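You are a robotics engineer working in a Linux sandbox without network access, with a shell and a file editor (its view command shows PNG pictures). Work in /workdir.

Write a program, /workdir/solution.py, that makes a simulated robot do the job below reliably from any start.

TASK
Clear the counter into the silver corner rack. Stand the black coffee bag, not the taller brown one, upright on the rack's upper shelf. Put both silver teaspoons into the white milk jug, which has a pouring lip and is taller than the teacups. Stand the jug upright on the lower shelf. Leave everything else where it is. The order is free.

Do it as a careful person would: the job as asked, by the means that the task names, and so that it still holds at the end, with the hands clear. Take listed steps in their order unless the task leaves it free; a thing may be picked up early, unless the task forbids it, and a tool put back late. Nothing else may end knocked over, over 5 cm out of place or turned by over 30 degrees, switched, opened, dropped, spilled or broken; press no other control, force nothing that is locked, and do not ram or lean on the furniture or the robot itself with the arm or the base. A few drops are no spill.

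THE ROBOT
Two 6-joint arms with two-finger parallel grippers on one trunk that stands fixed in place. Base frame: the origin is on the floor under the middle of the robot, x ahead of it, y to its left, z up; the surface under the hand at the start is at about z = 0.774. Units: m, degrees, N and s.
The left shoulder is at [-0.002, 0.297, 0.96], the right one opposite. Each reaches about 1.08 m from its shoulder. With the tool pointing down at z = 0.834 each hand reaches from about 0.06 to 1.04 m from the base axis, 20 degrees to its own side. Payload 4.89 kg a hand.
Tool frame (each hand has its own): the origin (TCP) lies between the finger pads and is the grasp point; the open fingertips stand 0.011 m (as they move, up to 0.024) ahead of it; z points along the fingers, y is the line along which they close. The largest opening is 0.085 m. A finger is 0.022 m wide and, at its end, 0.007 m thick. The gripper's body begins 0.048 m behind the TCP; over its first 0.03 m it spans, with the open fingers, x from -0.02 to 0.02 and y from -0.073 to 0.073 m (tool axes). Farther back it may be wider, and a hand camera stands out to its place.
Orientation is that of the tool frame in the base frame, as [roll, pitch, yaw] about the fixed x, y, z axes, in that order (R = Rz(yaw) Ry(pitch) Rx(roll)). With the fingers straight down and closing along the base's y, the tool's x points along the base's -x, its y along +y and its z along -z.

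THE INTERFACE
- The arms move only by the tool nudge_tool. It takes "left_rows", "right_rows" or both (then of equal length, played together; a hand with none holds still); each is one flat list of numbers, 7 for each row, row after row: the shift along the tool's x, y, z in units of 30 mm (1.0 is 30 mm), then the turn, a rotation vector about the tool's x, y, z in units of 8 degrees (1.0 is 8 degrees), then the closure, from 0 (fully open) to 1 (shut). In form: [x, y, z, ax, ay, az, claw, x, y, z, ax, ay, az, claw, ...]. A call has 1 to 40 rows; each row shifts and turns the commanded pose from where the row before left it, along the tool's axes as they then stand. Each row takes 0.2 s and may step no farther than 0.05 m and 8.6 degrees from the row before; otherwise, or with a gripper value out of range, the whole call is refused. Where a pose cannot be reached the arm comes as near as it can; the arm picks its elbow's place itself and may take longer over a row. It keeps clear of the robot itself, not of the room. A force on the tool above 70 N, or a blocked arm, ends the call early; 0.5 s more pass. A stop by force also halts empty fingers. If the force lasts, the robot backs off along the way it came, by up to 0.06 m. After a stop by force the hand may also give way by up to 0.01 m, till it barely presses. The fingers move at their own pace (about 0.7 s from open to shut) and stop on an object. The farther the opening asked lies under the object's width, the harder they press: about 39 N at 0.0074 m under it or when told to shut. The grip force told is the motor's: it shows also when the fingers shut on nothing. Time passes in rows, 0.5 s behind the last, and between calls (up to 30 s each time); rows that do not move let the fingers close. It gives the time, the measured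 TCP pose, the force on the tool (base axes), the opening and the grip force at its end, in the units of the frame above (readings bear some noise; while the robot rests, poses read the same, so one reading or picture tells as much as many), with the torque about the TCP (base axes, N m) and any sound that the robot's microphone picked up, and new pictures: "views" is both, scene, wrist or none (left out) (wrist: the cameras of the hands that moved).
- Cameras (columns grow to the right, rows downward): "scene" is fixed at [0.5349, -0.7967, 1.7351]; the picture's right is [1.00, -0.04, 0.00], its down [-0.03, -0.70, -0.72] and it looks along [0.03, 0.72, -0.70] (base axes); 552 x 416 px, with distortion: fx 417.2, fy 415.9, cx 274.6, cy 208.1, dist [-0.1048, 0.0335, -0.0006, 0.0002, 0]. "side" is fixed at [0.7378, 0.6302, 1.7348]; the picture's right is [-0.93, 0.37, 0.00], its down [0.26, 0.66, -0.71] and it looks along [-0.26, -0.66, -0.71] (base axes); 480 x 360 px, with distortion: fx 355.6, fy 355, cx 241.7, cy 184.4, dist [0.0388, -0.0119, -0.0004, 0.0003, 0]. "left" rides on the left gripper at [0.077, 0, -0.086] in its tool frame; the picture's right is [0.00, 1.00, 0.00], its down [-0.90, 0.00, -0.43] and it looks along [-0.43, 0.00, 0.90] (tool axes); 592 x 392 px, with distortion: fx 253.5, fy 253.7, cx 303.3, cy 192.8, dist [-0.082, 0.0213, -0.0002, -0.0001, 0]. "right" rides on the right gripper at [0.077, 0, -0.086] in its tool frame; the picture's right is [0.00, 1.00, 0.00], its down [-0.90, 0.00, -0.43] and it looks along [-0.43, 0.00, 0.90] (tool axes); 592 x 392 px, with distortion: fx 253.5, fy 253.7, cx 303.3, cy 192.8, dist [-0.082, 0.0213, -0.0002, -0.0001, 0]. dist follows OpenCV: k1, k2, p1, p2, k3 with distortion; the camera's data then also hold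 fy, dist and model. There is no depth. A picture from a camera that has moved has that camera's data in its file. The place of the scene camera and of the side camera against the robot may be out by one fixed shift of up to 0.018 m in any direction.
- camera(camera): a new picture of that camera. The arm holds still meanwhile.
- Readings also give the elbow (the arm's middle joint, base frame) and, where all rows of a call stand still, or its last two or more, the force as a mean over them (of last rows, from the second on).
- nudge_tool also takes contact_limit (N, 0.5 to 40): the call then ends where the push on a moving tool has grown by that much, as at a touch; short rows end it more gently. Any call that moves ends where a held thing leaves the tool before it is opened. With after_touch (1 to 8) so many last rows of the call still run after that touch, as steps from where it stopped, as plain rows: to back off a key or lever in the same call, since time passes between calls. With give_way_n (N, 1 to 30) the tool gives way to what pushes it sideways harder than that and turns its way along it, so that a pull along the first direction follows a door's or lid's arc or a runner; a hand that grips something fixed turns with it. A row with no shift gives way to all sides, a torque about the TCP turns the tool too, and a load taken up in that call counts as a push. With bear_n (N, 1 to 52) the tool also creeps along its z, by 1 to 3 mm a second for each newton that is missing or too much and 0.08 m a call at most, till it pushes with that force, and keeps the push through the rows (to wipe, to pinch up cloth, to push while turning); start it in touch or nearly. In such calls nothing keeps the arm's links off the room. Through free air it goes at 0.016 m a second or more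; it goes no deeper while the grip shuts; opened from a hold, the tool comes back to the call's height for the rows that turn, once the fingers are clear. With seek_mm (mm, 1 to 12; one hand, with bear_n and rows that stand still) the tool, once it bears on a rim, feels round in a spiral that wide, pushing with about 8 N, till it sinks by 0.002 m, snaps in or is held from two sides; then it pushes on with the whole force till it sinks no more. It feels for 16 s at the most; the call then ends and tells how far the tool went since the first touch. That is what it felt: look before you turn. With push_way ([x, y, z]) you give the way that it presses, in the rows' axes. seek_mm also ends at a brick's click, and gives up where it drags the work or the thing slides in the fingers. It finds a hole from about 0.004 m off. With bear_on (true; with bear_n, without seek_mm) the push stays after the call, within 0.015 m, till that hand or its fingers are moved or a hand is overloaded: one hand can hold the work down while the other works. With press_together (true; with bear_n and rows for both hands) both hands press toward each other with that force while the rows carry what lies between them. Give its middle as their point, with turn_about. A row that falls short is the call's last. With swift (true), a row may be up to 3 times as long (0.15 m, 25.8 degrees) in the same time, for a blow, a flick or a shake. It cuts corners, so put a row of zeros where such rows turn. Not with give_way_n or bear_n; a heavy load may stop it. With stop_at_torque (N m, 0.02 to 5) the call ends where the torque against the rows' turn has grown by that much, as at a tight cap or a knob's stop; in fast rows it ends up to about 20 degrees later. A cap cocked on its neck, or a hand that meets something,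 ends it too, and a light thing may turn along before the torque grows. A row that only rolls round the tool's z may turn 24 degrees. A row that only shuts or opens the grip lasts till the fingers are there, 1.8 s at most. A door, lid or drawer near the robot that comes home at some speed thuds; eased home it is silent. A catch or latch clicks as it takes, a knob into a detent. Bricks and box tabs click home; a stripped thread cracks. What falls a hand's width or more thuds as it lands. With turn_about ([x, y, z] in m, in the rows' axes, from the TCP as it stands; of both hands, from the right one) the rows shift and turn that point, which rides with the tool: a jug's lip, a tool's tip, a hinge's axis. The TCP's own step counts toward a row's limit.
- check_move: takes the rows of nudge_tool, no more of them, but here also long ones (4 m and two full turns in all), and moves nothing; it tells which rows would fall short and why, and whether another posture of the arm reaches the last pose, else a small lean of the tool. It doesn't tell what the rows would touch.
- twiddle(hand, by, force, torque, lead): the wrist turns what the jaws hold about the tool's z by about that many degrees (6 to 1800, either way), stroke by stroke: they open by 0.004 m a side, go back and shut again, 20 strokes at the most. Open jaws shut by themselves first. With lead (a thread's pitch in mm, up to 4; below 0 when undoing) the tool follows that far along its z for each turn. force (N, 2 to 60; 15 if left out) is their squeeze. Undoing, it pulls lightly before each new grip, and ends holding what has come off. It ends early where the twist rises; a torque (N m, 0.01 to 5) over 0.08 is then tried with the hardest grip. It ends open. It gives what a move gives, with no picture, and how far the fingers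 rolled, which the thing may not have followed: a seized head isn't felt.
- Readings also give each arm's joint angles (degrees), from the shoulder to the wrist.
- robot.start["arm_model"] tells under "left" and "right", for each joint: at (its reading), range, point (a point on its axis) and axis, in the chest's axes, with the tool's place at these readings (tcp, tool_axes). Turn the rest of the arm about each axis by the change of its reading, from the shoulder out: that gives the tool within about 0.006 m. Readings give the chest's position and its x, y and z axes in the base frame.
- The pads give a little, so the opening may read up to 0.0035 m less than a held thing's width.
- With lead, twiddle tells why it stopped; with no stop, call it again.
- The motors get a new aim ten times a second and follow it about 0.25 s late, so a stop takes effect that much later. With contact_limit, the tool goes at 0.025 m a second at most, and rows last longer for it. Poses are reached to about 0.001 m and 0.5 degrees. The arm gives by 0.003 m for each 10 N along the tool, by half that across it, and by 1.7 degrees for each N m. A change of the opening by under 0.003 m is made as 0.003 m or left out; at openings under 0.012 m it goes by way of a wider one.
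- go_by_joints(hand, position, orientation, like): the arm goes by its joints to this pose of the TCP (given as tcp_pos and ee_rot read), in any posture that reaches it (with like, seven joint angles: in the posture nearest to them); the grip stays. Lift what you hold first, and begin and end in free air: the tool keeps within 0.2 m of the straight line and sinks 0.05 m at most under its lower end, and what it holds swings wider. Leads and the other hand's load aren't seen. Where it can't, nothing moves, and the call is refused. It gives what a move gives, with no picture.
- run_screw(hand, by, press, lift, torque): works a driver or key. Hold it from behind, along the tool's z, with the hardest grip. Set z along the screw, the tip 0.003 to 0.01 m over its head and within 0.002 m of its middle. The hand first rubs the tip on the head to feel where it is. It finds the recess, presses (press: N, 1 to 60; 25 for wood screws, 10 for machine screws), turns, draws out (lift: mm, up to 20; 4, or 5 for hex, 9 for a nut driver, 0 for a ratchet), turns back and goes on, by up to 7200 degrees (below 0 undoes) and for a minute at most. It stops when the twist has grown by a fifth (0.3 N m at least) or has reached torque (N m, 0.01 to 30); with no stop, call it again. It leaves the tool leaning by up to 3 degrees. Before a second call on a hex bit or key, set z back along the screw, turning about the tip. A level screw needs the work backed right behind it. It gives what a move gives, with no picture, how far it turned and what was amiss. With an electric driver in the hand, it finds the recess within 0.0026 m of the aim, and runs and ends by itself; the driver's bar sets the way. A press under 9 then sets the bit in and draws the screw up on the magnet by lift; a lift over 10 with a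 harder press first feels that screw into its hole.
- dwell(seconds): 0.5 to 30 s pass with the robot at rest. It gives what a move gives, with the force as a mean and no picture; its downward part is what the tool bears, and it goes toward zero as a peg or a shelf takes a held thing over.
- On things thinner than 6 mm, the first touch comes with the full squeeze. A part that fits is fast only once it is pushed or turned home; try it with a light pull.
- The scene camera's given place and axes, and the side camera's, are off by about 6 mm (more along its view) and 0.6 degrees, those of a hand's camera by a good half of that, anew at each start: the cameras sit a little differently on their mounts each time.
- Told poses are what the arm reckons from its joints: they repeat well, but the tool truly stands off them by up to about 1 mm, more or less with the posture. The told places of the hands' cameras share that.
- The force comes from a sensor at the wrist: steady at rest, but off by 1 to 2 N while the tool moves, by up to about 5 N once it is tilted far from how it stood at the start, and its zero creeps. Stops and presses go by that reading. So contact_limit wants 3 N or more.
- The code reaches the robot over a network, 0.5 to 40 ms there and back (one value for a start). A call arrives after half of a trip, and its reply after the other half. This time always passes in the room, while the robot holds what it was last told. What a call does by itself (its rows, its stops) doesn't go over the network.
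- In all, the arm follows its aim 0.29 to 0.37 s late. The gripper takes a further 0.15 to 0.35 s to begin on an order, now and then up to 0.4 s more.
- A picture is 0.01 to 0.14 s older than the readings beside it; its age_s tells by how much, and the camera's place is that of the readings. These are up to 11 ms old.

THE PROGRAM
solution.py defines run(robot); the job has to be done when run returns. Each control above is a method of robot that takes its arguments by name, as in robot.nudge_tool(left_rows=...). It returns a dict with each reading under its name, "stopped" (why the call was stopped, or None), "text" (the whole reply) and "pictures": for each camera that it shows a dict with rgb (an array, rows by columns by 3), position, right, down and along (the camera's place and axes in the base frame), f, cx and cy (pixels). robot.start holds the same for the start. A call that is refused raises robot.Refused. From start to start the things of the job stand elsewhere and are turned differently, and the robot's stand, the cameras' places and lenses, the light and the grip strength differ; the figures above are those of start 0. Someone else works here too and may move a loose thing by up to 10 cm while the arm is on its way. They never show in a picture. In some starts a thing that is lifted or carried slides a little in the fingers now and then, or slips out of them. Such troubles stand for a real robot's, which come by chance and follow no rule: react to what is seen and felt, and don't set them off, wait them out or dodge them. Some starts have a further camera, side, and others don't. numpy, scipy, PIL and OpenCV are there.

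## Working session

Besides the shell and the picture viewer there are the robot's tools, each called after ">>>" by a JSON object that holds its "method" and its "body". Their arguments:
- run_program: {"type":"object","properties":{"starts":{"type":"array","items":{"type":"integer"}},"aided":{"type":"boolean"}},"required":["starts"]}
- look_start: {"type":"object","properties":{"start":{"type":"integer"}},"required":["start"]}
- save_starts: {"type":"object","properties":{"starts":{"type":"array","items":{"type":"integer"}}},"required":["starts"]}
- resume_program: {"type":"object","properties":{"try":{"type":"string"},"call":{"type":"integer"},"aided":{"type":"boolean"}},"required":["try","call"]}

Start 0 reads:
time: 0.0
left_tcp_pos: [0.3712, 0.1134, 1.3065]
left_ee_rot: [-180.0, 0.1, 180.0]
left_ft_force: [0.0, 0.0, 0.0]
left_torque: [0.0, 0.0, 0.0]
left_opening: 0.0852
left_grip_force: 0.0
left_joint angles: [26.7, -5.4, 0.0, 70.5, 65.1, 90.0, 26.7]
left_elbow: [0.0211, 0.432, 1.3831]
right_tcp_pos: [0.3384, -0.1901, 1.2975]
right_ee_rot: [180.0, 0.1, 180.0]
right_ft_force: [0.0, 0.0, 0.0]
right_torque: [0.0, 0.0, 0.0]
right_opening: 0.0852
right_grip_force: 0.1
right_joint angles: [17.8, -16.1, 0.0, 80.2, 64.2, 90.0, 17.8]
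right_elbow: [-0.0537, -0.4491, 1.3682]
chest position: [0.0001, 0.0, 0.9601]
chest axes: [[1.0, -0.0003, 0.0], [0.0003, 1.0, 0.0], [0.0, 0.0, 1.0]]
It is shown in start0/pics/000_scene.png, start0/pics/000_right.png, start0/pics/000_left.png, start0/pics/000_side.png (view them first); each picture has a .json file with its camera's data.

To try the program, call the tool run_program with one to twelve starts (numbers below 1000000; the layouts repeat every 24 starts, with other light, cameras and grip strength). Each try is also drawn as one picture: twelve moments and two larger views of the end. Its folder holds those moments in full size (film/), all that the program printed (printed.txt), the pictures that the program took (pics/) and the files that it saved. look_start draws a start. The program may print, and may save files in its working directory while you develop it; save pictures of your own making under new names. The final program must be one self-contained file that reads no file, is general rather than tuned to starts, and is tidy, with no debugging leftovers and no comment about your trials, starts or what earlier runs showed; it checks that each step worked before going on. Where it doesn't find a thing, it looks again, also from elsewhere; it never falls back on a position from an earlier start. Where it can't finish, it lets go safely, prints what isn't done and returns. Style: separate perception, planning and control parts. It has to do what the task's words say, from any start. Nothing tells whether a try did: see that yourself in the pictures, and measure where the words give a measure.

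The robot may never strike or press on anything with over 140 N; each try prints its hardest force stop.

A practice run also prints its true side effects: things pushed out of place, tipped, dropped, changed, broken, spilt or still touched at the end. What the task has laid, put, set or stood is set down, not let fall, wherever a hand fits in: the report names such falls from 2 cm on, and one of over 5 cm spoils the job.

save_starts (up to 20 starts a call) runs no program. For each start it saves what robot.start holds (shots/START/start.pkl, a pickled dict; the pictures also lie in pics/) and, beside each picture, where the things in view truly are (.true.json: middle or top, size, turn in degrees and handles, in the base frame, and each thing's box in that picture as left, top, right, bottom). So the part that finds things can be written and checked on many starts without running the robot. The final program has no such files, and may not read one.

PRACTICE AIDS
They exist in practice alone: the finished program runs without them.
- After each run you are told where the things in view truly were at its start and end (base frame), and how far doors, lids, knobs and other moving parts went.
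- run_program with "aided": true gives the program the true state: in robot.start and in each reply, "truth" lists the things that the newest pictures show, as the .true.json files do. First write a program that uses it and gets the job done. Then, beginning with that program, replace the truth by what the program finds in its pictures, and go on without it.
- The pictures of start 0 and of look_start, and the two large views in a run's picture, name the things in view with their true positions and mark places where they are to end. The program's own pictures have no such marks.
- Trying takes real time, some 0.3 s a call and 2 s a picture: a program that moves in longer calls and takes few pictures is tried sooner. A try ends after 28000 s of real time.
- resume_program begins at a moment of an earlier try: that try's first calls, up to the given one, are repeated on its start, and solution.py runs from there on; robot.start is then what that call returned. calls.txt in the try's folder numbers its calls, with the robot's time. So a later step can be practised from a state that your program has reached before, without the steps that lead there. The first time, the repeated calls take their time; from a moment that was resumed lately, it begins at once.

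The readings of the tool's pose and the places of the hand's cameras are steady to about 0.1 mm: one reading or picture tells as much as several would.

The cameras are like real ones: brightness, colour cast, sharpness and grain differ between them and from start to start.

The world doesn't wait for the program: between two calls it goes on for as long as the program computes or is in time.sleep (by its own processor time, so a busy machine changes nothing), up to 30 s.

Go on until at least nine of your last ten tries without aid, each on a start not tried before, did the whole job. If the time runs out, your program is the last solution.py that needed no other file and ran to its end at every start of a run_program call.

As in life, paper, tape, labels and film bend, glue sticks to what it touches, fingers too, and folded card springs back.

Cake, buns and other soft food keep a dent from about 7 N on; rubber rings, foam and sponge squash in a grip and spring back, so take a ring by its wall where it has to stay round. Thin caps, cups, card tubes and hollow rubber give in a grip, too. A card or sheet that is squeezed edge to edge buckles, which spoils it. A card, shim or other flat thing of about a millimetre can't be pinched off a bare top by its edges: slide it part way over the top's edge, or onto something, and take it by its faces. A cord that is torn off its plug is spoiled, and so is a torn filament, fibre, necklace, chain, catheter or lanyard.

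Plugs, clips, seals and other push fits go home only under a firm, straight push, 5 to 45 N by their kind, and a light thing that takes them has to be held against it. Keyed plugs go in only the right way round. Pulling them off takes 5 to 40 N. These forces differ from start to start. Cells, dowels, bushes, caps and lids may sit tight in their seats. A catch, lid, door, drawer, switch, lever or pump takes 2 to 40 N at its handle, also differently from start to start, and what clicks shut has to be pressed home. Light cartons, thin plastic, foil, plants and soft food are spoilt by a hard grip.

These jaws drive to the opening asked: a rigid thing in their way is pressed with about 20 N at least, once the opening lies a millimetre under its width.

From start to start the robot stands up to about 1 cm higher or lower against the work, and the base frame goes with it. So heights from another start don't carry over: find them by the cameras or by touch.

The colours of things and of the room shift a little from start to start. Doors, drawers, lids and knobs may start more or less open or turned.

```bash
cd /workdir && ls -laR . | head -50 && cat start0/pics/*.json; nproc; free -g; python3 -V; pip list 2>/dev/null | head -60
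```

```text
.:
total 16
drwxr-xr-x  4 agent agent 4096 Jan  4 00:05 .
drwxr-xr-x 22 root  root  4096 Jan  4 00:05 ..
drwxr-xr-x  2 agent agent 4096 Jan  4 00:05 pics
drwxr-xr-x  3 agent agent 4096 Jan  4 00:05 start0

./pics:
total 8
drwxr-xr-x 2 agent agent 4096 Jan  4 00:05 .
drwxr-xr-x 4 agent agent 4096 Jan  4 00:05 ..

./start0:
total 12
drwxr-xr-x 3 agent agent 4096 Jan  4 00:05 .
drwxr-xr-x 4 agent agent 4096 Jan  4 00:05 ..
drwxr-xr-x 2 agent agent 4096 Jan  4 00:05 pics

./start0/pics:
total 1128
drwxr-xr-x 2 agent agent   4096 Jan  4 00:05 .
drwxr-xr-x 3 agent agent   4096 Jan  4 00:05 ..
-rw-r--r-- 1 agent agent    271 Jan  1  1970 000_left.json
-rw-r--r-- 1 agent agent 278435 Jan  1  1970 000_left.png
-rw-r--r-- 1 agent agent    274 Jan  1  1970 000_right.json
-rw-r--r-- 1 agent agent 336162 Jan  1  1970 000_right.png
-rw-r--r-- 1 agent agent    278 Jan  1  1970 000_scene.json
-rw-r--r-- 1 agent agent 268864 Jan  1  1970 000_scene.png
-rw-r--r-- 1 agent agent    275 Jan  1  1970 000_side.json
-rw-r--r-- 1 agent agent 237619 Jan  1  1970 000_side.png
{"position": [0.2935, 0.1132, 1.3915], "right": [-0.0004, 1.0, 0.0008], "down": [0.9016, 0.0, 0.4326], "along": [0.4326, 0.0009, -0.9016], "f": 253.5, "cx": 303.3, "cy": 192.8, "fy": 253.7, "dist": [-0.082, 0.0213, -0.0002, -0.0001, 0], "model": "radial", "age_s": 0.032}{"position": [0.2618, -0.1916, 1.3834], "right": [-0.0006, 1.0, 0.0016], "down": [0.9014, -0.0001, 0.433], "along": [0.433, 0.0016, -0.9014], "f": 253.5, "cx": 303.3, "cy": 192.8, "fy": 253.7, "dist": [-0.082, 0.0213, -0.0002, -0.0001, 0], "model": "radial", "age_s": 0.016}{"position": [0.5349, -0.7967, 1.7351], "right": [0.9993, -0.0375, 0.0], "down": [-0.0261, -0.6958, -0.7178], "along": [0.0269, 0.7173, -0.6963], "f": 417.2, "cx": 274.6, "cy":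 208.1, "fy": 415.9, "dist": [-0.1048, 0.0335, -0.0006, 0.0002, 0], "model": "radial", "age_s": 0.018}{"position": [0.7378, 0.6302, 1.7348], "right": [-0.929, 0.3702, 0.0], "down": [0.2621, 0.6577, -0.7062], "along": [-0.2614, -0.6561, -0.708], "f": 355.6, "cx": 241.7, "cy": 184.4, "fy": 355.0, "dist": [0.0388, -0.0119, -0.0004, 0.0003, 0], "model": "radial", "age_s": 0.044}2
               total        used        free      shared  buff/cache   available
Mem:               3           0           3           0           0           3
Swap:              0           0           0
Python 3.13.15
```

View /workdir/start0/pics/000_scene.png

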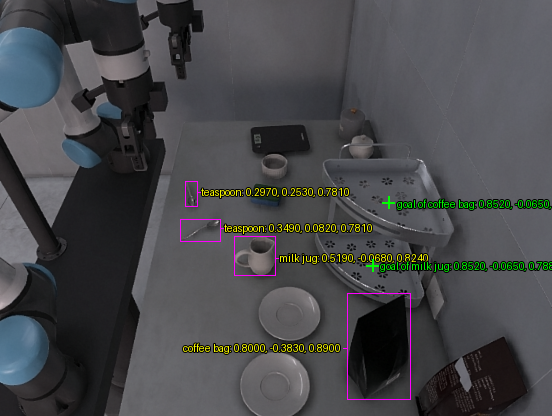

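View /workdir/start0/pics/000_right.png

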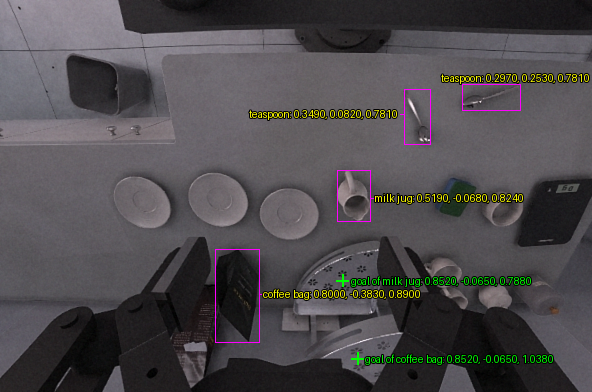

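View /workdir/start0/pics/000_left.png

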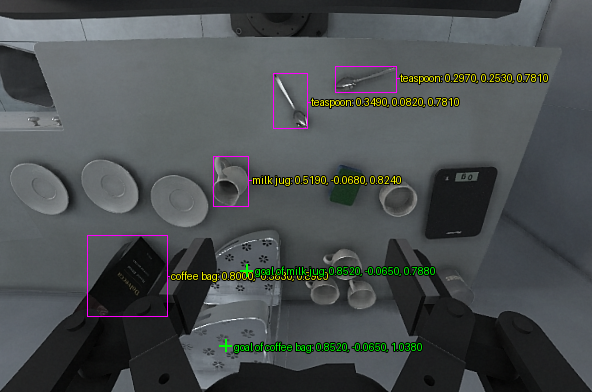

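View /workdir/start0/pics/000_side.png

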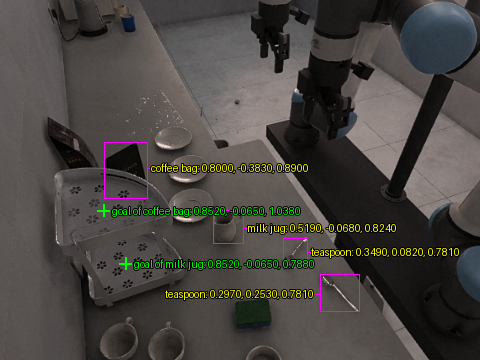

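>>> {"method": "save_starts", "body": {"starts": [0,1,2,3,4,5,6,7,8,9,10,11,12,13,14,15,16,17,18,19]}}

```text
shots/0: start.pkl, pics/000_scene.true.json, pics/000_right.true.json, pics/000_left.true.json, pics/000_side.true.json
shots/1: start.pkl, pics/000_scene.true.json, pics/000_right.true.json, pics/000_left.true.json, pics/000_side.true.json
shots/2: start.pkl, pics/000_scene.true.json, pics/000_right.true.json, pics/000_left.true.json, pics/000_side.true.json
shots/3: start.pkl, pics/000_scene.true.json, pics/000_right.true.json, pics/000_left.true.json, pics/000_side.true.json
shots/4: start.pkl, pics/000_scene.true.json, pics/000_right.true.json, pics/000_left.true.json, pics/000_side.true.json
shots/5: start.pkl, pics/000_scene.true.json, pics/000_right.true.json, pics/000_left.true.json, pics/000_side.true.json
shots/6: start.pkl, pics/000_scene.true.json, pics/000_right.true.json, pics/000_left.true.json, pics/000_side.true.json
shots/7: start.pkl, pics/000_scene.true.json, pics/000_right.true.json, pics/000_left.true.json, pics/000_side.true.json
shots/8: start.pkl, pics/000_scene.true.json, pics/000_right.true.json, pics/000_left.true.json, pics/000_side.true.json
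shots/9: start.pkl, pics/000_scene.true.json, pics/000_right.true.json, pics/000_left.true.json, pics/000_side.true.json
shots/10: start.pkl, pics/000_scene.true.json, pics/000_right.true.json, pics/000_left.true.json, pics/000_side.true.json
shots/11: start.pkl, pics/000_scene.true.json, pics/000_right.true.json, pics/000_left.true.json, pics/000_side.true.json
shots/12: start.pkl, pics/000_scene.true.json, pics/000_right.true.json, pics/000_left.true.json, pics/000_side.true.json
shots/13: start.pkl, pics/000_scene.true.json, pics/000_right.true.json, pics/000_left.true.json, pics/000_side.true.json
shots/14: start.pkl, pics/000_scene.true.json, pics/000_right.true.json, pics/000_left.true.json, pics/000_side.true.json
shots/15: start.pkl, pics/000_scene.true.json, pics/000_right.true.json, pics/000_left.true.json, pics/000_side.true.json
shots/16: start.pkl, pics/000_scene.true.json, pics/000_right.true.json, pics/000_left.true.json, pics/000_side.true.json
shots/17: start.pkl, pics/000_scene.true.json, pics/000_right.true.json, pics/000_left.true.json, pics/000_side.true.json
shots/18: start.pkl, pics/000_scene.true.json, pics/000_right.true.json, pics/000_left.true.json, pics/000_side.true.json
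shots/19: start.pkl, pics/000_scene.true.json, pics/000_right.true.json, pics/000_left.true.json, pics/000_side.true.json
```

```bash
cd /workdir && ls -R shots | head -40; python3 -c "import numpy, scipy, cv2, PIL; print(numpy.__version__, scipy.__version__, cv2.__version__, PIL.__version__)"; python3 -c "import sklearn"; python3 -c "import torch"; python3 -c "import matplotlib"; python3 -c "import numba"; which gcc g++ cc clang
```

```text
shots:
0
1
10
11
12
13
14
15
16
17
18
19
2
3
4
5
6
7
8
9

shots/0:
pics
start.pkl

shots/0/pics:
000_left.json
000_left.png
000_left.true.json
000_right.json
000_right.png
000_right.true.json
000_scene.json
000_scene.png
000_scene.true.json
000_side.json
000_side.png
000_side.true.json

2.3.5 1.16.1 4.12.0 12.3.0Traceback (most recent call last):
  File "<string>", line 1, in <module>
    import sklearn
ModuleNotFoundError: No module named 'sklearn'
Traceback (most recent call last):
  File "<string>", line 1, in <module>
    import torch
ModuleNotFoundError: No module named 'torch'
Traceback (most recent call last):
  File "<string>", line 1, in <module>
    import matplotlib
ModuleNotFoundError: No module named 'matplotlib'
Traceback (most recent call last):
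  File "<string>", line 1, in <module>
    import numba
ModuleNotFoundError: No module named 'numba'
which: no gcc in (/usr/local/sbin:/usr/local/bin:/usr/sbin:/usr/bin:/sbin:/bin)
which: no g++ in (/usr/local/sbin:/usr/local/bin:/usr/sbin:/usr/bin:/sbin:/bin)
which: no cc in (/usr/local/sbin:/usr/local/bin:/usr/sbin:/usr/bin:/sbin:/bin)
which: no clang in (/usr/local/sbin:/usr/local/bin:/usr/sbin:/usr/bin:/sbin:/bin)
```

```bash
cd /workdir && cat shots/0/pics/000_scene.true.json; echo; cat shots/0/pics/000_left.true.json; echo; python3 -c "
import pickle
s=pickle.load(open('shots/0/start.pkl','rb'))
for k,v in s.items():
    if k=='pictures':
        for n,p in v.items(): print(n,{a:(b if a!='rgb' else b.shape) for a,b in p.items()})
    else: print(k,':',v)
"
```

```text
{"time_s": 0.0, "things": [{"name": "coffee bag", "centre": [0.8, -0.383, 0.89], "size": [0.119, 0.092, 0.232], "yaw": 26.0, "tilt": 0, "foot_top_z": [0.774, 1.006], "box": [347, 293, 410, 399]}, {"name": "corner rack upper shelf", "top": [0.852, -0.065, 1.038], "size": [0.17, 0.17], "yaw": -91.0}, {"name": "teaspoon", "centre": [0.349, 0.082, 0.781], "size": [0.14, 0.029, 0.014], "yaw": 30.0, "tilt": 0, "foot_top_z": [0.774, 0.789], "handles": [[0.332, 0.072, 0.781]], "box": [180, 219, 220, 241]}, {"name": "milk jug", "centre": [0.519, -0.068, 0.824], "size": [0.115, 0.075, 0.1], "yaw": -165.0, "tilt": 0, "foot_top_z": [0.774, 0.874], "handles": [[0.468, -0.082, 0.838]], "box": [234, 236, 275, 275]}, {"name": "teaspoon", "centre": [0.297, 0.253, 0.781], "size": [0.14, 0.029, 0.014], "yaw": -74.0, "tilt": 0, "foot_top_z": [0.774, 0.789], "handles": [[0.292, 0.271, 0.781]], "box": [185, 181, 197, 206]}, {"name": "corner rack lower shelf", "top": [0.852, -0.065, 0.788], "size": [0.17, 0.17], "yaw": -91.0}]}
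{"time_s": 0.0, "things": [{"name": "coffee bag", "centre": [0.8, -0.383, 0.89], "size": [0.119, 0.092, 0.232], "yaw": 26.0, "tilt": 0, "foot_top_z": [0.774, 1.006], "box": [87, 235, 167, 316]}, {"name": "corner rack upper shelf", "top": [0.852, -0.065, 1.038], "size": [0.17, 0.17], "yaw": -91.0}, {"name": "teaspoon", "centre": [0.349, 0.082, 0.781], "size": [0.14, 0.029, 0.014], "yaw": 30.0, "tilt": 0, "foot_top_z": [0.774, 0.789], "handles": [[0.332, 0.072, 0.781]], "box": [273, 73, 307, 128]}, {"name": "milk jug", "centre": [0.519, -0.068, 0.824], "size": [0.115, 0.075, 0.1], "yaw": -165.0, "tilt": 0, "foot_top_z": [0.774, 0.874], "handles": [[0.468, -0.082, 0.838]], "box": [213, 156, 248, 206]}, {"name": "teaspoon", "centre": [0.297, 0.253, 0.781], "size": [0.14, 0.029, 0.014], "yaw": -74.0, "tilt": 0, "foot_top_z": [0.774, 0.789], "handles": [[0.292, 0.271, 0.781]], "box": [335, 66, 396, 92]}, {"name": "corner rack lower shelf", "top": [0.852, -0.065, 0.788], "size": [0.17, 0.17], "yaw": -91.0}]}
stopped : None
text : time: 0.0
left_tcp_pos: [0.3712, 0.1134, 1.3065]
left_ee_rot: [-180.0, 0.1, 180.0]
left_ft_force: [0.0, 0.0, 0.0]
left_torque: [0.0, 0.0, 0.0]
left_opening: 0.0852
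left_grip_force: 0.0
left_joint angles: [26.7, -5.4, 0.0, 70.5, 65.1, 90.0, 26.7]
left_elbow: [0.0211, 0.432, 1.3831]
right_tcp_pos: [0.3384, -0.1901, 1.2975]
right_ee_rot: [180.0, 0.1, 180.0]
right_ft_force: [0.0, 0.0, 0.0]
right_torque: [0.0, 0.0, 0.0]
right_opening: 0.0852
right_grip_force: 0.1
right_joint angles: [17.8, -16.1, 0.0, 80.2, 64.2, 90.0, 17.8]
right_elbow: [-0.0537, -0.4491, 1.3682]
chest position: [0.0001, 0.0, 0.9601]
chest axes: [[1.0, -0.0003, 0.0], [0.0003, 1.0, 0.0], [0.0, 0.0, 1.0]]
time : 0.0
left_tcp_pos : [0.3712, 0.1134, 1.3065]
left_ee_rot : [-180.0, 0.1, 180.0]
left_ft_force : [0.0, 0.0, 0.0]
left_torque : [0.0, 0.0, 0.0]
left_opening : 0.0852
left_grip_force : 0.0
left_joint angles : [26.7, -5.4, 0.0, 70.5, 65.1, 90.0, 26.7]
left_elbow : [0.0211, 0.432, 1.3831]
right_tcp_pos : [0.3384, -0.1901, 1.2975]
right_ee_rot : [180.0, 0.1, 180.0]
right_ft_force : [0.0, 0.0, 0.0]
right_torque : [0.0, 0.0, 0.0]
right_opening : 0.0852
right_grip_force : 0.1
right_joint angles : [17.8, -16.1, 0.0, 80.2, 64.2, 90.0, 17.8]
right_elbow : [-0.0537, -0.4491, 1.3682]
chest position : [0.0001, 0.0, 0.9601]
chest axes : [[1.0, -0.0003, 0.0], [0.0003, 1.0, 0.0], [0.0, 0.0, 1.0]]
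scene {'position': array([ 0.5349, -0.7967,  1.7351]), 'right': array([ 0.9993, -0.0375,  0.    ]), 'down': array([-0.0261, -0.6958, -0.7178]), 'along': array([ 0.0269,  0.7173, -0.6963]), 'f': 417.2, 'cx': 274.6, 'cy': 208.1, 'fy': 415.9, 'dist': array([-0.1048,  0.0335, -0.0006,  0.0002,  0.    ]), 'model': 'radial', 'age_s': 0.018, 'rgb': (416, 552, 3)}
right {'position': array([ 0.2618, -0.1916,  1.3834]), 'right': array([-6.0e-04,  1.0e+00,  1.6e-03]), 'down': array([ 9.014e-01, -1.000e-04,  4.330e-01]), 'along': array([ 0.433 ,  0.0016, -0.9014]), 'f': 253.5, 'cx': 303.3, 'cy': 192.8, 'fy': 253.7, 'dist': array([-0.082 ,  0.0213, -0.0002, -0.0001,  0.    ]), 'model': 'radial', 'age_s': 0.016, 'rgb': (392, 592, 3)}
left {'position': array([0.2935, 0.1132, 1.3915]), 'right': array([-4.e-04,  1.e+00,  8.e-04]), 'down': array([0.9016, 0.    , 0.4326]), 'along': array([ 4.326e-01,  9.000e-04, -9.016e-01]), 'f': 253.5, 'cx': 303.3, 'cy': 192.8, 'fy': 253.7, 'dist': array([-0.082 ,  0.0213, -0.0002, -0.0001,  0.    ]), 'model': 'radial', 'age_s': 0.032, 'rgb': (392, 592, 3)}
side {'position': array([0.7378, 0.6302, 1.7348]), 'right': array([-0.929 ,  0.3702,  0.    ]), 'down': array([ 0.2621,  0.6577, -0.7062]), 'along': array([-0.2614, -0.6561, -0.708 ]), 'f': 355.6, 'cx': 241.7, 'cy': 184.4, 'fy': 355.0, 'dist': array([ 0.0388, -0.0119, -0.0004,  0.0003,  0.    ]), 'model': 'radial', 'age_s': 0.044, 'rgb': (360, 480, 3)}
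arm_model : {'left': {'at': [26.7, -5.39, 0.0, 70.45, 65.12, 90.01, 26.7], 'range': [[-170.0, 170.0], [-95.0, 112.0], [0.0, 0.0], [2.0, 164.0], [-66.0, 273.0], [-170.0, 170.0], [-175.0, 175.0]], 'point': [[0.06, 0.42, 0.0], [-0.002, 0.2967, 0.0], [-0.002, 0.2967, 0.0], [0.0212, 0.4317, 0.4231], [0.3388, 0.272, 0.5884], [0.2817, 0.1585, 0.5884], [0.3712, 0.1136, 0.4885]], 'axis': [[0.0, 0.0, -1.0], [0.4492, 0.8934, 0.0], [0.0, 0.0, 0.0], [0.4492, 0.8934, 0.0], [-0.4492, -0.8934, 0.0], [0.8934, -0.4492, 0.0009], [-0.0009, 0.0002, 1.0]], 'slides': [False, False, False, False, False, False, False], 'tcp': [0.3713, 0.1135, 0.3464], 'tool_axes': [[-1.0, -0.0001, -0.0009], [-0.0001, 1.0, -0.0002], [0.0009, -0.0002, -1.0]]}, 'right': {'at': [17.82, -16.06, 0.0, 80.17, 64.19, 90.0, 17.79], 'range': [[-170.0, 170.0], [-95.0, 112.0], [0.0, 0.0], [2.0, 164.0], [-66.0, 273.0], [-170.0, 170.0], [-175.0, 175.0]], 'point': [[0.06, -0.42, 0.0], [0.0178, -0.2886, 0.0], [0.0178, -0.2886, 0.0], [-0.0541, -0.4493, 0.4084], [0.2816, -0.3414, 0.5796], [0.2428, -0.2205, 0.5796], [0.3381, -0.1899, 0.4798]], 'axis': [[0.0, 0.0, 1.0], [-0.306, 0.952, 0.0], [0.0, 0.0, 0.0], [-0.306, 0.952, 0.0], [0.306, -0.952, 0.0], [-0.952, -0.306, -0.0015], [0.0014, 0.0005, -1.0]], 'slides': [False, False, False, False, False, False, False], 'tcp': [0.3383, -0.1898, 0.3377], 'tool_axes': [[-1.0, -0.0006, -0.0014], [-0.0006, 1.0, 0.0005], [0.0014, 0.0005, -1.0]]}}
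```

>>> {"method": "save_starts", "body": {"starts": [20,21,22,23,24,25,26,27,28,29,30,31,32,33,34,35,36,37,38,39]}}

```text
shots/20: start.pkl, pics/000_scene.true.json, pics/000_right.true.json, pics/000_left.true.json, pics/000_side.true.json
shots/21: start.pkl, pics/000_scene.true.json, pics/000_right.true.json, pics/000_left.true.json, pics/000_side.true.json
shots/22: start.pkl, pics/000_scene.true.json, pics/000_right.true.json, pics/000_left.true.json, pics/000_side.true.json
shots/23: start.pkl, pics/000_scene.true.json, pics/000_right.true.json, pics/000_left.true.json, pics/000_side.true.json
shots/24: start.pkl, pics/000_scene.true.json, pics/000_right.true.json, pics/000_left.true.json, pics/000_side.true.json
shots/25: start.pkl, pics/000_scene.true.json, pics/000_right.true.json, pics/000_left.true.json, pics/000_side.true.json
shots/26: start.pkl, pics/000_scene.true.json, pics/000_right.true.json, pics/000_left.true.json, pics/000_side.true.json
shots/27: start.pkl, pics/000_scene.true.json, pics/000_right.true.json, pics/000_left.true.json, pics/000_side.true.json
shots/28: start.pkl, pics/000_scene.true.json, pics/000_right.true.json, pics/000_left.true.json, pics/000_side.true.json
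shots/29: start.pkl, pics/000_scene.true.json, pics/000_right.true.json, pics/000_left.true.json, pics/000_side.true.json
shots/30: start.pkl, pics/000_scene.true.json, pics/000_right.true.json, pics/000_left.true.json, pics/000_side.true.json
shots/31: start.pkl, pics/000_scene.true.json, pics/000_right.true.json, pics/000_left.true.json, pics/000_side.true.json
shots/32: start.pkl, pics/000_scene.true.json, pics/000_right.true.json, pics/000_left.true.json, pics/000_side.true.json
shots/33: start.pkl, pics/000_scene.true.json, pics/000_right.true.json, pics/000_left.true.json, pics/000_side.true.json
shots/34: start.pkl, pics/000_scene.true.json, pics/000_right.true.json, pics/000_left.true.json, pics/000_side.true.json
shots/35: start.pkl, pics/000_scene.true.json, pics/000_right.true.json, pics/000_left.true.json, pics/000_side.true.json
shots/36: start.pkl, pics/000_scene.true.json, pics/000_right.true.json, pics/000_left.true.json, pics/000_side.true.json
shots/37: start.pkl, pics/000_scene.true.json, pics/000_right.true.json, pics/000_left.true.json, pics/000_side.true.json
shots/38: start.pkl, pics/000_scene.true.json, pics/000_right.true.json, pics/000_left.true.json, pics/000_side.true.json
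shots/39: start.pkl, pics/000_scene.true.json, pics/000_right.true.json, pics/000_left.true.json, pics/000_side.true.json
```

```bash
cd /workdir && mkdir -p dev view && cat > dev/common.py <<'E'
import pickle, json, glob, numpy as np, cv2
def load(s):
    st=pickle.load(open(f'/workdir/shots/{s}/start.pkl','rb'))
    th={}
    for f in glob.glob(f'/workdir/shots/{s}/pics/*.true.json'):
        for t in json.load(open(f))['things']:
            th[(t['name'],tuple(t.get('centre',t.get('top'))))]=t
    return st,list(th.values())
def save(name,rgb): cv2.imwrite(f'/workdir/view/{name}.png',np.ascontiguousarray(rgb[...,::-1]) if rgb.ndim==3 else rgb)
def grid(ims,nc):
    h=max(i.shape[0] for i in ims); w=max(i.shape[1] for i in ims)
    nr=(len(ims)+nc-1)//nc
    o=np.zeros((h*nr,w*nc,3),np.uint8)
    for k,i in enumerate(ims):
        if i.ndim==2: i=np.dstack([i]*3)
        o[k//nc*h:k//nc*h+i.shape[0],k%nc*w:k%nc*w+i.shape[1]]=i
    return o
E
cd dev && python3 -c "
from common import *
for s in range(40):
    st,th=load(s)
    o=f'{s:2d} '
    for n in ['coffee bag','milk jug','teaspoon','corner rack lower shelf','corner rack upper shelf']:
        for t in th:
            if t['name']==n: o+=f\"{n[:4]} {t.get('centre',t.get('top'))} {t['yaw']:.0f} | \"
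    print(o, 'side' in st['pictures'])
    if s<3 or s==30: print([t['size'] for t in th])
for s in range(40):
    st,th=load(s)
    print(s, st['left_tcp_pos'],st['left_ee_rot'],st['right_tcp_pos'],st['right_ee_rot'], st['pictures']['scene']['position'],st['pictures']['scene']['rgb'].shape,st['pictures']['scene']['f'],st['pictures']['left']['rgb'].shape,st['pictures']['left']['f'],st['pictures']['right']['f'])
"
```

```text
 0 coff [0.8, -0.383, 0.89] 26 | milk [0.519, -0.068, 0.824] -165 | teas [0.349, 0.082, 0.781] 30 | teas [0.297, 0.253, 0.781] -74 | corn [0.852, -0.065, 0.788] -91 | corn [0.852, -0.065, 1.038] -91 |  True
[[0.119, 0.092, 0.232], [0.17, 0.17], [0.14, 0.029, 0.014], [0.115, 0.075, 0.1], [0.14, 0.029, 0.014], [0.17, 0.17]]
 1 coff [0.941, -0.308, 0.88] -92 | milk [0.589, 0.114, 0.814] -49 | teas [0.357, 0.114, 0.772] -117 | teas [0.475, 0.428, 0.772] 65 | corn [0.86, -0.013, 0.778] -92 | corn [0.86, -0.013, 1.028] -92 |  True
[[0.119, 0.092, 0.232], [0.17, 0.17], [0.14, 0.029, 0.014], [0.115, 0.075, 0.1], [0.14, 0.029, 0.014], [0.17, 0.17]]
 2 coff [0.864, -0.322, 0.894] -80 | milk [0.6, 0.27, 0.828] -159 | teas [0.339, 0.056, 0.785] 150 | teas [0.334, 0.278, 0.785] 100 | corn [0.918, 0.123, 0.792] -92 | corn [0.918, 0.123, 1.042] -92 |  True
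[[0.119, 0.092, 0.232], [0.17, 0.17], [0.14, 0.029, 0.014], [0.115, 0.075, 0.1], [0.14, 0.029, 0.014], [0.17, 0.17]]
 3 coff [0.821, -0.385, 0.888] 131 | milk [0.639, -0.021, 0.822] -94 | teas [0.434, -0.046, 0.779] 151 | teas [0.405, 0.069, 0.779] 14 | corn [0.89, -0.121, 0.786] -94 | corn [0.89, -0.121, 1.036] -94 |  True
 4 coff [0.856, -0.315, 0.884] -179 | milk [0.483, -0.058, 0.818] 88 | teas [0.327, -0.291, 0.775] -127 | teas [0.413, 0.117, 0.775] -40 | corn [0.861, -0.055, 0.782] -93 | corn [0.861, -0.055, 1.032] -93 |  True
 5 coff [0.819, -0.393, 0.889] -64 | milk [0.517, -0.043, 0.823] -159 | teas [0.37, -0.098, 0.781] 60 | teas [0.488, 0.248, 0.781] 178 | corn [0.899, -0.107, 0.787] -95 | corn [0.899, -0.107, 1.037] -95 |  True
 6 coff [0.833, -0.299, 0.881] 7 | milk [0.525, 0.043, 0.815] -15 | teas [0.365, -0.139, 0.773] -155 | teas [0.366, 0.34, 0.773] 144 | corn [0.853, 0.032, 0.779] -86 | corn [0.853, 0.032, 1.029] -86 |  True
 7 coff [0.822, -0.268, 0.896] 163 | milk [0.571, 0.023, 0.83] 59 | teas [0.384, -0.17, 0.787] -98 | teas [0.361, 0.075, 0.787] -127 | corn [0.85, -0.021, 0.793] -92 | corn [0.85, -0.021, 1.043] -92 |  True
 8 coff [0.895, -0.448, 0.896] 95 | milk [0.851, 0.03, 0.83] 36 | teas [0.531, 0.008, 0.787] -54 | teas [0.946, 0.483, 0.787] -37 | corn [1.024, -0.226, 0.794] -129 | corn [1.024, -0.226, 1.044] -129 |  True
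 9 coff [0.804, -0.339, 0.891] 93 | milk [0.495, -0.035, 0.825] 169 | teas [0.254, -0.25, 0.783] -149 | teas [0.288, 0.085, 0.783] -92 | corn [0.833, -0.039, 0.789] -92 | corn [0.833, -0.039, 1.039] -92 |  True
10 coff [0.876, -0.265, 0.886] 22 | milk [0.593, 0.131, 0.82] 49 | teas [0.298, -0.126, 0.777] 70 | teas [0.291, 0.399, 0.777] -46 | corn [0.879, 0.004, 0.783] -89 | corn [0.879, 0.004, 1.033] -89 |  True
11 coff [0.936, -0.311, 0.899] 54 | milk [0.631, 0.041, 0.833] -21 | teas [0.366, -0.136, 0.79] -170 | teas [0.466, 0.332, 0.79] 149 | corn [0.889, -0.056, 0.796] -92 | corn [0.889, -0.056, 1.046] -92 |  True
12 coff [0.925, -0.092, 0.896] 56 | milk [0.657, 0.262, 0.83] 136 | teas [0.34, 0.113, 0.787] 38 | teas [0.356, 0.292, 0.787] 114 | corn [0.905, 0.16, 0.793] -87 | corn [0.905, 0.16, 1.043] -87 |  True
13 coff [0.949, -0.295, 0.882] 59 | milk [0.569, 0.033, 0.816] 92 | teas [0.311, -0.098, 0.773] 10 | teas [0.435, 0.402, 0.773] 131 | corn [0.885, -0.047, 0.78] -91 | corn [0.885, -0.047, 1.03] -91 |  True
14 coff [0.816, -0.322, 0.893] -176 | milk [0.59, 0.049, 0.827] -15 | teas [0.285, 0.045, 0.784] -136 | teas [0.429, 0.326, 0.784] 60 | corn [0.851, -0.08, 0.79] -91 | corn [0.851, -0.08, 1.04] -91 |  True
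15 coff [0.842, -0.362, 0.881] 165 | milk [0.616, -0.059, 0.815] 2 | teas [0.348, -0.256, 0.772] 75 | teas [0.469, 0.192, 0.772] 165 | corn [0.9, -0.077, 0.778] -93 | corn [0.9, -0.077, 1.028] -93 |  True
16 coff [0.916, -0.259, 0.897] 36 | milk [0.518, 0.174, 0.831] 5 | teas [0.291, -0.273, 0.788] -170 | teas [0.413, 0.312, 0.788] 71 | corn [0.859, -0.007, 0.794] -91 | corn [0.859, -0.007, 1.044] -91 |  True
17 coff [0.804, -0.376, 0.895] 164 | milk [0.497, 0.016, 0.829] -117 | teas [0.296, -0.046, 0.786] -113 | teas [0.373, 0.437, 0.786] -13 | corn [0.853, -0.09, 0.793] -94 | corn [0.853, -0.09, 1.043] -94 |  True
18 coff [0.906, -0.371, 0.894] 12 | milk [0.592, 0.018, 0.828] -106 | teas [0.284, -0.255, 0.785] 13 | teas [0.334, 0.197, 0.785] 29 | corn [0.874, -0.085, 0.791] -92 | corn [0.874, -0.085, 1.041] -92 |  True
19 coff [0.952, -0.128, 0.884] 3 | milk [0.594, 0.111, 0.818] 72 | teas [0.396, -0.207, 0.776] 12 | teas [0.365, 0.169, 0.776] -167 | corn [0.882, 0.092, 0.782] -85 | corn [0.882, 0.092, 1.032] -85 |  True
20 coff [0.832, -0.69, 0.898] 114 | milk [0.831, -0.232, 0.832] -64 | teas [0.849, -0.089, 0.789] -26 | teas [0.994, 0.257, 0.789] -169 | corn [1.044, -0.474, 0.796] -141 | corn [1.044, -0.474, 1.046] -141 |  True
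21 coff [0.872, -0.233, 0.898] -87 | milk [0.559, 0.085, 0.832] 133 | teas [0.397, 0.009, 0.789] 175 | teas [0.348, 0.457, 0.789] 50 | corn [0.867, 0.116, 0.795] -84 | corn [0.867, 0.116, 1.045] -84 |  True
22 coff [0.935, -0.26, 0.888] 24 | milk [0.621, 0.156, 0.822] 121 | teas [0.308, -0.262, 0.779] 171 | teas [0.414, 0.169, 0.779] -34 | corn [0.869, 0.043, 0.785] -88 | corn [0.869, 0.043, 1.035] -88 |  True
23 coff [0.828, -0.394, 0.892] -104 | milk [0.597, -0.044, 0.826] 177 | teas [0.417, 0.012, 0.783] -61 | teas [0.503, 0.192, 0.783] 77 | corn [0.882, -0.092, 0.79] -93 | corn [0.882, -0.092, 1.04] -93 |  True
24 coff [0.8, -0.383, 0.885] 26 | milk [0.519, -0.068, 0.819] -165 | teas [0.349, 0.082, 0.777] 30 | teas [0.297, 0.253, 0.777] -74 | corn [0.852, -0.065, 0.783] -91 | corn [0.852, -0.065, 1.033] -91 |  True
25 coff [0.941, -0.308, 0.882] -92 | milk [0.589, 0.114, 0.816] -49 | teas [0.357, 0.114, 0.773] -117 | teas [0.475, 0.428, 0.773] 65 | corn [0.86, -0.013, 0.779] -92 | corn [0.86, -0.013, 1.029] -92 |  True
26 coff [0.864, -0.322, 0.888] -80 | milk [0.6, 0.27, 0.822] -159 | teas [0.339, 0.056, 0.779] 150 | teas [0.334, 0.278, 0.779] 100 | corn [0.918, 0.123, 0.786] -92 | corn [0.918, 0.123, 1.036] -92 |  True
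27 coff [0.821, -0.386, 0.887] 131 | milk [0.639, -0.021, 0.821] -94 | teas [0.434, -0.047, 0.778] 151 | teas [0.405, 0.069, 0.778] 14 | corn [0.89, -0.122, 0.785] -94 | corn [0.89, -0.122, 1.035] -94 |  True
28 coff [0.856, -0.315, 0.884] -179 | milk [0.483, -0.058, 0.818] 88 | teas [0.327, -0.291, 0.776] -127 | teas [0.413, 0.117, 0.776] -40 | corn [0.861, -0.055, 0.782] -93 | corn [0.861, -0.055, 1.032] -93 |  True
29 coff [0.819, -0.393, 0.88] -64 | milk [0.517, -0.043, 0.814] -159 | teas [0.37, -0.098, 0.771] 60 | teas [0.488, 0.248, 0.771] 178 | corn [0.899, -0.107, 0.778] -95 | corn [0.899, -0.107, 1.028] -95 |  True
30 coff [0.833, -0.299, 0.889] 7 | milk [0.525, 0.043, 0.823] -15 | teas [0.365, -0.139, 0.78] -155 | teas [0.366, 0.34, 0.78] 144 | corn [0.853, 0.033, 0.786] -86 | corn [0.853, 0.033, 1.036] -86 |  True
[[0.119, 0.092, 0.232], [0.17, 0.17], [0.14, 0.029, 0.014], [0.115, 0.075, 0.1], [0.14, 0.029, 0.014], [0.17, 0.17]]
31 coff [0.822, -0.268, 0.881] 163 | milk [0.571, 0.023, 0.815] 59 | teas [0.384, -0.17, 0.772] -98 | teas [0.361, 0.075, 0.772] -127 | corn [0.85, -0.021, 0.779] -92 | corn [0.85, -0.021, 1.029] -92 |  True
32 coff [0.895, -0.448, 0.898] 95 | milk [0.851, 0.03, 0.832] 36 | teas [0.531, 0.008, 0.789] -54 | teas [0.946, 0.483, 0.789] -37 | corn [1.024, -0.226, 0.796] -129 | corn [1.024, -0.226, 1.046] -129 |  True
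33 coff [0.804, -0.339, 0.888] 93 | milk [0.495, -0.035, 0.822] 169 | teas [0.254, -0.25, 0.779] -149 | teas [0.288, 0.085, 0.779] -92 | corn [0.833, -0.039, 0.786] -92 | corn [0.833, -0.039, 1.036] -92 |  True
34 coff [0.876, -0.265, 0.881] 22 | milk [0.593, 0.131, 0.815] 49 | teas [0.298, -0.126, 0.772] 70 | teas [0.291, 0.399, 0.772] -46 | corn [0.879, 0.004, 0.778] -89 | corn [0.879, 0.004, 1.028] -89 |  True
35 coff [0.936, -0.311, 0.884] 54 | milk [0.631, 0.041, 0.818] -21 | teas [0.366, -0.136, 0.776] -170 | teas [0.466, 0.332, 0.776] 149 | corn [0.889, -0.056, 0.782] -92 | corn [0.889, -0.056, 1.032] -92 |  True
36 coff [0.93, -0.192, 0.891] 56 | milk [0.663, 0.162, 0.825] 136 | teas [0.345, 0.013, 0.782] 38 | teas [0.361, 0.192, 0.782] 114 | corn [0.91, 0.06, 0.788] -87 | corn [0.91, 0.06, 1.038] -87 |  True
37 coff [0.949, -0.295, 0.887] 59 | milk [0.569, 0.033, 0.821] 92 | teas [0.311, -0.098, 0.778] 10 | teas [0.435, 0.402, 0.778] 131 | corn [0.885, -0.047, 0.785] -91 | corn [0.885, -0.047, 1.035] -91 |  True
38 coff [0.816, -0.322, 0.896] -176 | milk [0.59, 0.049, 0.83] -15 | teas [0.285, 0.045, 0.787] -136 | teas [0.429, 0.326, 0.787] 60 | corn [0.851, -0.08, 0.793] -91 | corn [0.851, -0.08, 1.043] -91 |  True
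39 coff [0.842, -0.362, 0.879] 165 | milk [0.616, -0.059, 0.813] 2 | teas [0.348, -0.256, 0.77] 75 | teas [0.469, 0.192, 0.77] 165 | corn [0.9, -0.077, 0.777] -93 | corn [0.9, -0.077, 1.027] -93 |  True
0 [0.3712, 0.1134, 1.3065] [-180.0, 0.1, 180.0] [0.3384, -0.1901, 1.2975] [180.0, 0.1, 180.0] [ 0.5349 -0.7967  1.7351] (416, 552, 3) 417.2 (392, 592, 3) 253.5 253.5
1 [0.4066, 0.2439, 1.2782] [-179.9, 0.1, -179.9] [0.379, -0.5935, 1.2541] [180.0, 0.0, 180.0] [ 0.4577 -0.7215  1.9185] (416, 552, 3) 496.4 (392, 592, 3) 253.5 253.5
2 [0.4153, 0.2285, 1.2671] [-180.0, -0.1, -180.0] [0.3793, -0.082, 1.2892] [-180.0, 0.0, -180.0] [ 0.6205 -0.8367  1.6357] (416, 552, 3) 393.5 (392, 592, 3) 253.5 253.5
3 [0.3719, 0.111, 1.2617] [180.0, 0.0, -179.9] [0.3428, -0.1817, 1.3188] [179.9, 0.1, -180.0] [ 0.7564 -0.8972  1.6463] (416, 552, 3) 422.5 (392, 592, 3) 253.5 253.5
4 [0.3718, 0.1126, 1.2575] [180.0, 0.0, -179.9] [0.4154, -0.2302, 1.2581] [180.0, 0.1, 179.9] [ 0.5972 -0.8547  1.6134] (416, 552, 3) 376.9 (392, 592, 3) 253.5 253.5
5 [0.3603, 0.1443, 1.2633] [180.0, 0.0, 180.0] [0.323, -0.2147, 1.331] [-180.0, 0.0, -180.0] [ 0.6984 -0.8729  1.6332] (416, 552, 3) 403.6 (392, 592, 3) 253.5 253.5
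6 [0.3627, 0.1395, 1.2996] [179.9, 0.0, 180.0] [0.3696, -0.1163, 1.2854] [179.9, -0.1, -180.0] [ 0.7913 -0.7718  1.5881] (416, 552, 3) 395.8 (392, 592, 3) 253.5 253.5
7 [0.3685, 0.1244, 1.2982] [180.0, 0.0, -180.0] [0.3467, -0.1739, 1.3329] [-180.0, 0.0, -180.0] [ 0.5792 -0.8195  1.696 ] (416, 552, 3) 452.2 (392, 592, 3) 253.5 253.5
8 [0.3574, 0.1517, 1.3212] [-180.0, 0.0, -180.0] [0.3627, -0.1405, 1.2921] [179.9, 0.0, -180.0] [0.5127 0.7778 1.7381] (416, 552, 3) 321.9 (392, 592, 3) 253.5 253.5
9 [0.3738, 0.104, 1.327] [-179.7, -0.2, 179.9] [0.3904, -0.2691, 1.2953] [180.0, 0.0, -180.0] [0.2334 0.6503 1.6155] (416, 552, 3) 371.8 (392, 592, 3) 253.5 253.5
10 [0.4411, 0.1737, 1.2597] [179.9, 0.1, -179.9] [0.3639, -0.1315, 1.259] [180.0, 0.0, -179.8] [0.7242 0.7345 1.8248] (416, 552, 3) 384.1 (392, 592, 3) 253.5 253.5
11 [0.3722, 0.1106, 1.2725] [-179.9, 0.0, -179.9] [0.3653, -0.1286, 1.3077] [179.9, 0.0, -179.9] [ 0.3937 -0.5982  1.8661] (416, 552, 3) 414.6 (392, 592, 3) 253.5 253.5
12 [0.3796, 0.2854, 1.29] [-180.0, -0.1, -180.0] [0.4147, -0.5368, 1.2697] [180.0, 0.0, -180.0] [ 0.5959 -0.8379  1.7701] (416, 552, 3) 427.1 (392, 592, 3) 253.5 253.5
13 [0.4342, 0.1892, 1.256] [-179.9, 0.0, -180.0] [0.4346, -0.1911, 1.2554] [179.8, 0.1, 179.8] [ 0.5912 -0.625   1.8615] (416, 552, 3) 487.8 (392, 592, 3) 253.5 253.5
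14 [0.3484, 0.1714, 1.3368] [-180.0, 0.0, -179.9] [0.3578, -0.1479, 1.342] [179.8, 0.0, 180.0] [ 0.3137 -0.7093  1.6553] (416, 552, 3) 420.6 (392, 592, 3) 253.5 253.5
15 [0.3661, 0.1286, 1.2538] [180.0, 0.0, 179.9] [0.3322, -0.2007, 1.3475] [180.0, -0.1, -179.9] [ 0.3704 -0.6087  1.8357] (416, 552, 3) 365.2 (392, 592, 3) 253.5 253.5
16 [0.3417, 0.184, 1.314] [-180.0, 0.0, -180.0] [0.4342, -0.1919, 1.2702] [-180.0, 0.0, -180.0] [ 0.6267 -0.3495  2.0169] (416, 552, 3) 450.7 (392, 592, 3) 253.5 253.5
17 [0.3623, 0.1379, 1.2689] [180.0, 0.0, -180.0] [0.3585, -0.1485, 1.324] [179.9, 0.0, -180.0] [0.7398 0.6512 1.8624] (416, 552, 3) 388.6 (392, 592, 3) 253.5 253.5
18 [0.3799, 0.079, 1.2898] [180.0, 0.0, 180.0] [0.4299, -0.2017, 1.2674] [180.0, 0.1, 180.0] [0.6706 0.5556 1.828 ] (416, 552, 3) 386.1 (392, 592, 3) 253.5 253.5
19 [0.4339, 0.192, 1.258] [-180.0, 0.0, -180.0] [0.3648, -0.6124, 1.2578] [180.0, 0.0, -180.0] [ 0.7528 -0.8592  1.8345] (416, 552, 3) 438.8 (392, 592, 3) 253.5 253.5
20 [0.3826, 0.0637, 1.309] [-180.0, 0.0, 179.9] [0.3434, -0.3268, 1.3289] [180.0, 0.0, -180.0] [ 0.2613 -0.5911  1.8813] (416, 552, 3) 417.2 (392, 592, 3) 253.5 253.5
21 [0.3364, 0.193, 1.3193] [-180.0, 0.0, 179.9] [0.3821, -0.0673, 1.2981] [-180.0, -0.1, 179.9] [ 0.606  -0.6805  1.7169] (416, 552, 3) 412.9 (392, 592, 3) 253.5 253.5
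22 [0.3567, 0.1523, 1.2815] [-180.0, 0.0, 180.0] [0.3566, -0.1526, 1.319] [179.9, 0.1, -179.9] [ 0.7146 -1.0384  1.9275] (416, 552, 3) 503.6 (392, 592, 3) 253.5 253.5
23 [0.3734, 0.1039, 1.2651] [-179.9, 0.0, 179.9] [0.4028, -0.2506, 1.2868] [180.0, 0.0, 179.9] [0.6677 0.6005 1.6828] (416, 552, 3) 374.9 (392, 592, 3) 253.5 253.5
24 [0.3629, 0.136, 1.2597] [-179.9, 0.1, 179.9] [0.3606, -0.142, 1.2849] [180.0, 0.0, 180.0] [0.516  0.7351 1.6488] (416, 552, 3) 369.3 (392, 592, 3) 253.5 253.5
25 [0.3948, 0.2628, 1.2934] [180.0, 0.0, 180.0] [0.3646, -0.1325, 1.3145] [179.9, 0.1, 180.0] [ 0.5511 -0.8034  1.5858] (416, 552, 3) 423.4 (392, 592, 3) 253.5 253.5
26 [0.3389, 0.1886, 1.3283] [-180.0, -0.1, -179.9] [0.3847, -0.0499, 1.2615] [180.0, 0.0, 180.0] [ 0.6897 -1.0905  1.8686] (416, 552, 3) 503.6 (392, 592, 3) 253.5 253.5
27 [0.3802, 0.0763, 1.2889] [180.0, -0.1, 180.0] [0.4302, -0.1999, 1.2606] [-180.0, 0.0, 180.0] [ 0.3754 -0.8598  1.6945] (416, 552, 3) 455.1 (392, 592, 3) 253.5 253.5
28 [0.3697, 0.1183, 1.2578] [180.0, 0.0, -180.0] [0.4715, -0.3019, 1.2577] [-180.0, -0.1, -179.9] [ 0.7692 -0.8285  1.6089] (416, 552, 3) 415.3 (392, 592, 3) 253.5 253.5
29 [0.3746, 0.102, 1.3095] [-180.0, 0.0, 180.0] [0.3391, -0.1885, 1.2999] [180.0, 0.0, 180.0] [ 0.5477 -0.8963  1.5997] (416, 552, 3) 423.5 (392, 592, 3) 253.5 253.5
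30 [0.3653, 0.1313, 1.3044] [180.0, 0.0, 180.0] [0.4353, -0.1893, 1.2616] [-180.0, 0.0, -180.0] [ 0.8351 -0.6473  1.732 ] (416, 552, 3) 382.3 (392, 592, 3) 253.5 253.5
31 [0.3688, 0.1217, 1.2897] [-180.0, 0.0, -180.0] [0.4249, -0.2113, 1.255] [-180.0, 0.0, 179.9] [ 0.7305 -0.7964  1.6735] (416, 552, 3) 452.9 (392, 592, 3) 253.5 253.5
32 [0.3519, 0.1633, 1.3122] [-180.0, 0.0, -180.0] [0.355, -0.6403, 1.3061] [-180.0, 0.0, 180.0] [ 0.1513 -0.6214  1.9965] (416, 552, 3) 503.6 (392, 592, 3) 253.5 253.5
33 [0.3802, 0.0778, 1.2617] [-180.0, 0.0, -180.0] [0.383, -0.2803, 1.2971] [-180.0, 0.1, -180.0] [ 0.3888 -0.9484  1.5735] (416, 552, 3) 406.4 (392, 592, 3) 253.5 253.5
34 [0.4259, 0.2094, 1.2551] [-180.0, 0.1, -180.0] [0.3651, -0.1308, 1.2542] [180.0, 0.0, -180.0] [ 0.727  -0.8909  2.0398] (416, 552, 3) 503.6 (392, 592, 3) 253.5 253.5
35 [0.4341, 0.1913, 1.258] [-180.0, 0.0, 180.0] [0.4198, -0.2204, 1.2852] [179.9, 0.0, -179.9] [ 0.7175 -0.7217  1.7588] (416, 552, 3) 431.5 (392, 592, 3) 253.5 253.5
36 [0.3374, 0.1923, 1.3278] [-179.9, 0.0, -179.8] [0.3619, -0.1399, 1.264] [-180.0, 0.1, 180.0] [ 0.7709 -0.7323  1.6919] (416, 552, 3) 443.7 (392, 592, 3) 253.5 253.5
37 [0.433, 0.1941, 1.2603] [180.0, 0.0, -180.0] [0.3636, -0.624, 1.307] [-180.0, 0.0, -180.0] [ 0.8497 -1.1096  2.0625] (416, 552, 3) 503.6 (392, 592, 3) 253.5 253.5
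38 [0.3477, 0.1717, 1.3087] [-180.0, -0.1, 180.0] [0.37, -0.1174, 1.27] [-179.9, 0.1, 180.0] [ 0.5589 -0.6969  1.7249] (416, 552, 3) 436.7 (392, 592, 3) 253.5 253.5
39 [0.3708, 0.1145, 1.2529] [-180.0, 0.0, 179.9] [0.3818, -0.282, 1.2999] [-179.8, -0.1, 180.0] [0.941  0.7051 2.0234] (416, 552, 3) 503.6 (392, 592, 3) 253.5 253.5
```

```bash
cd /workdir/dev && python3 -c "
from common import *
def lab(im,t):
    im=im.copy(); cv2.putText(im,t,(5,20),0,0.7,(255,255,0),2); return im
for k in range(2):
    save(f'scene{k}',grid([lab(load(s)[0]['pictures']['scene']['rgb'],str(s)) for s in range(12*k,12*k+12)],4))
    save(f'right{k}',grid([lab(load(s)[0]['pictures']['right']['rgb'],str(s)) for s in range(12*k,12*k+12)],3))
"
```

```text
(no output)
```

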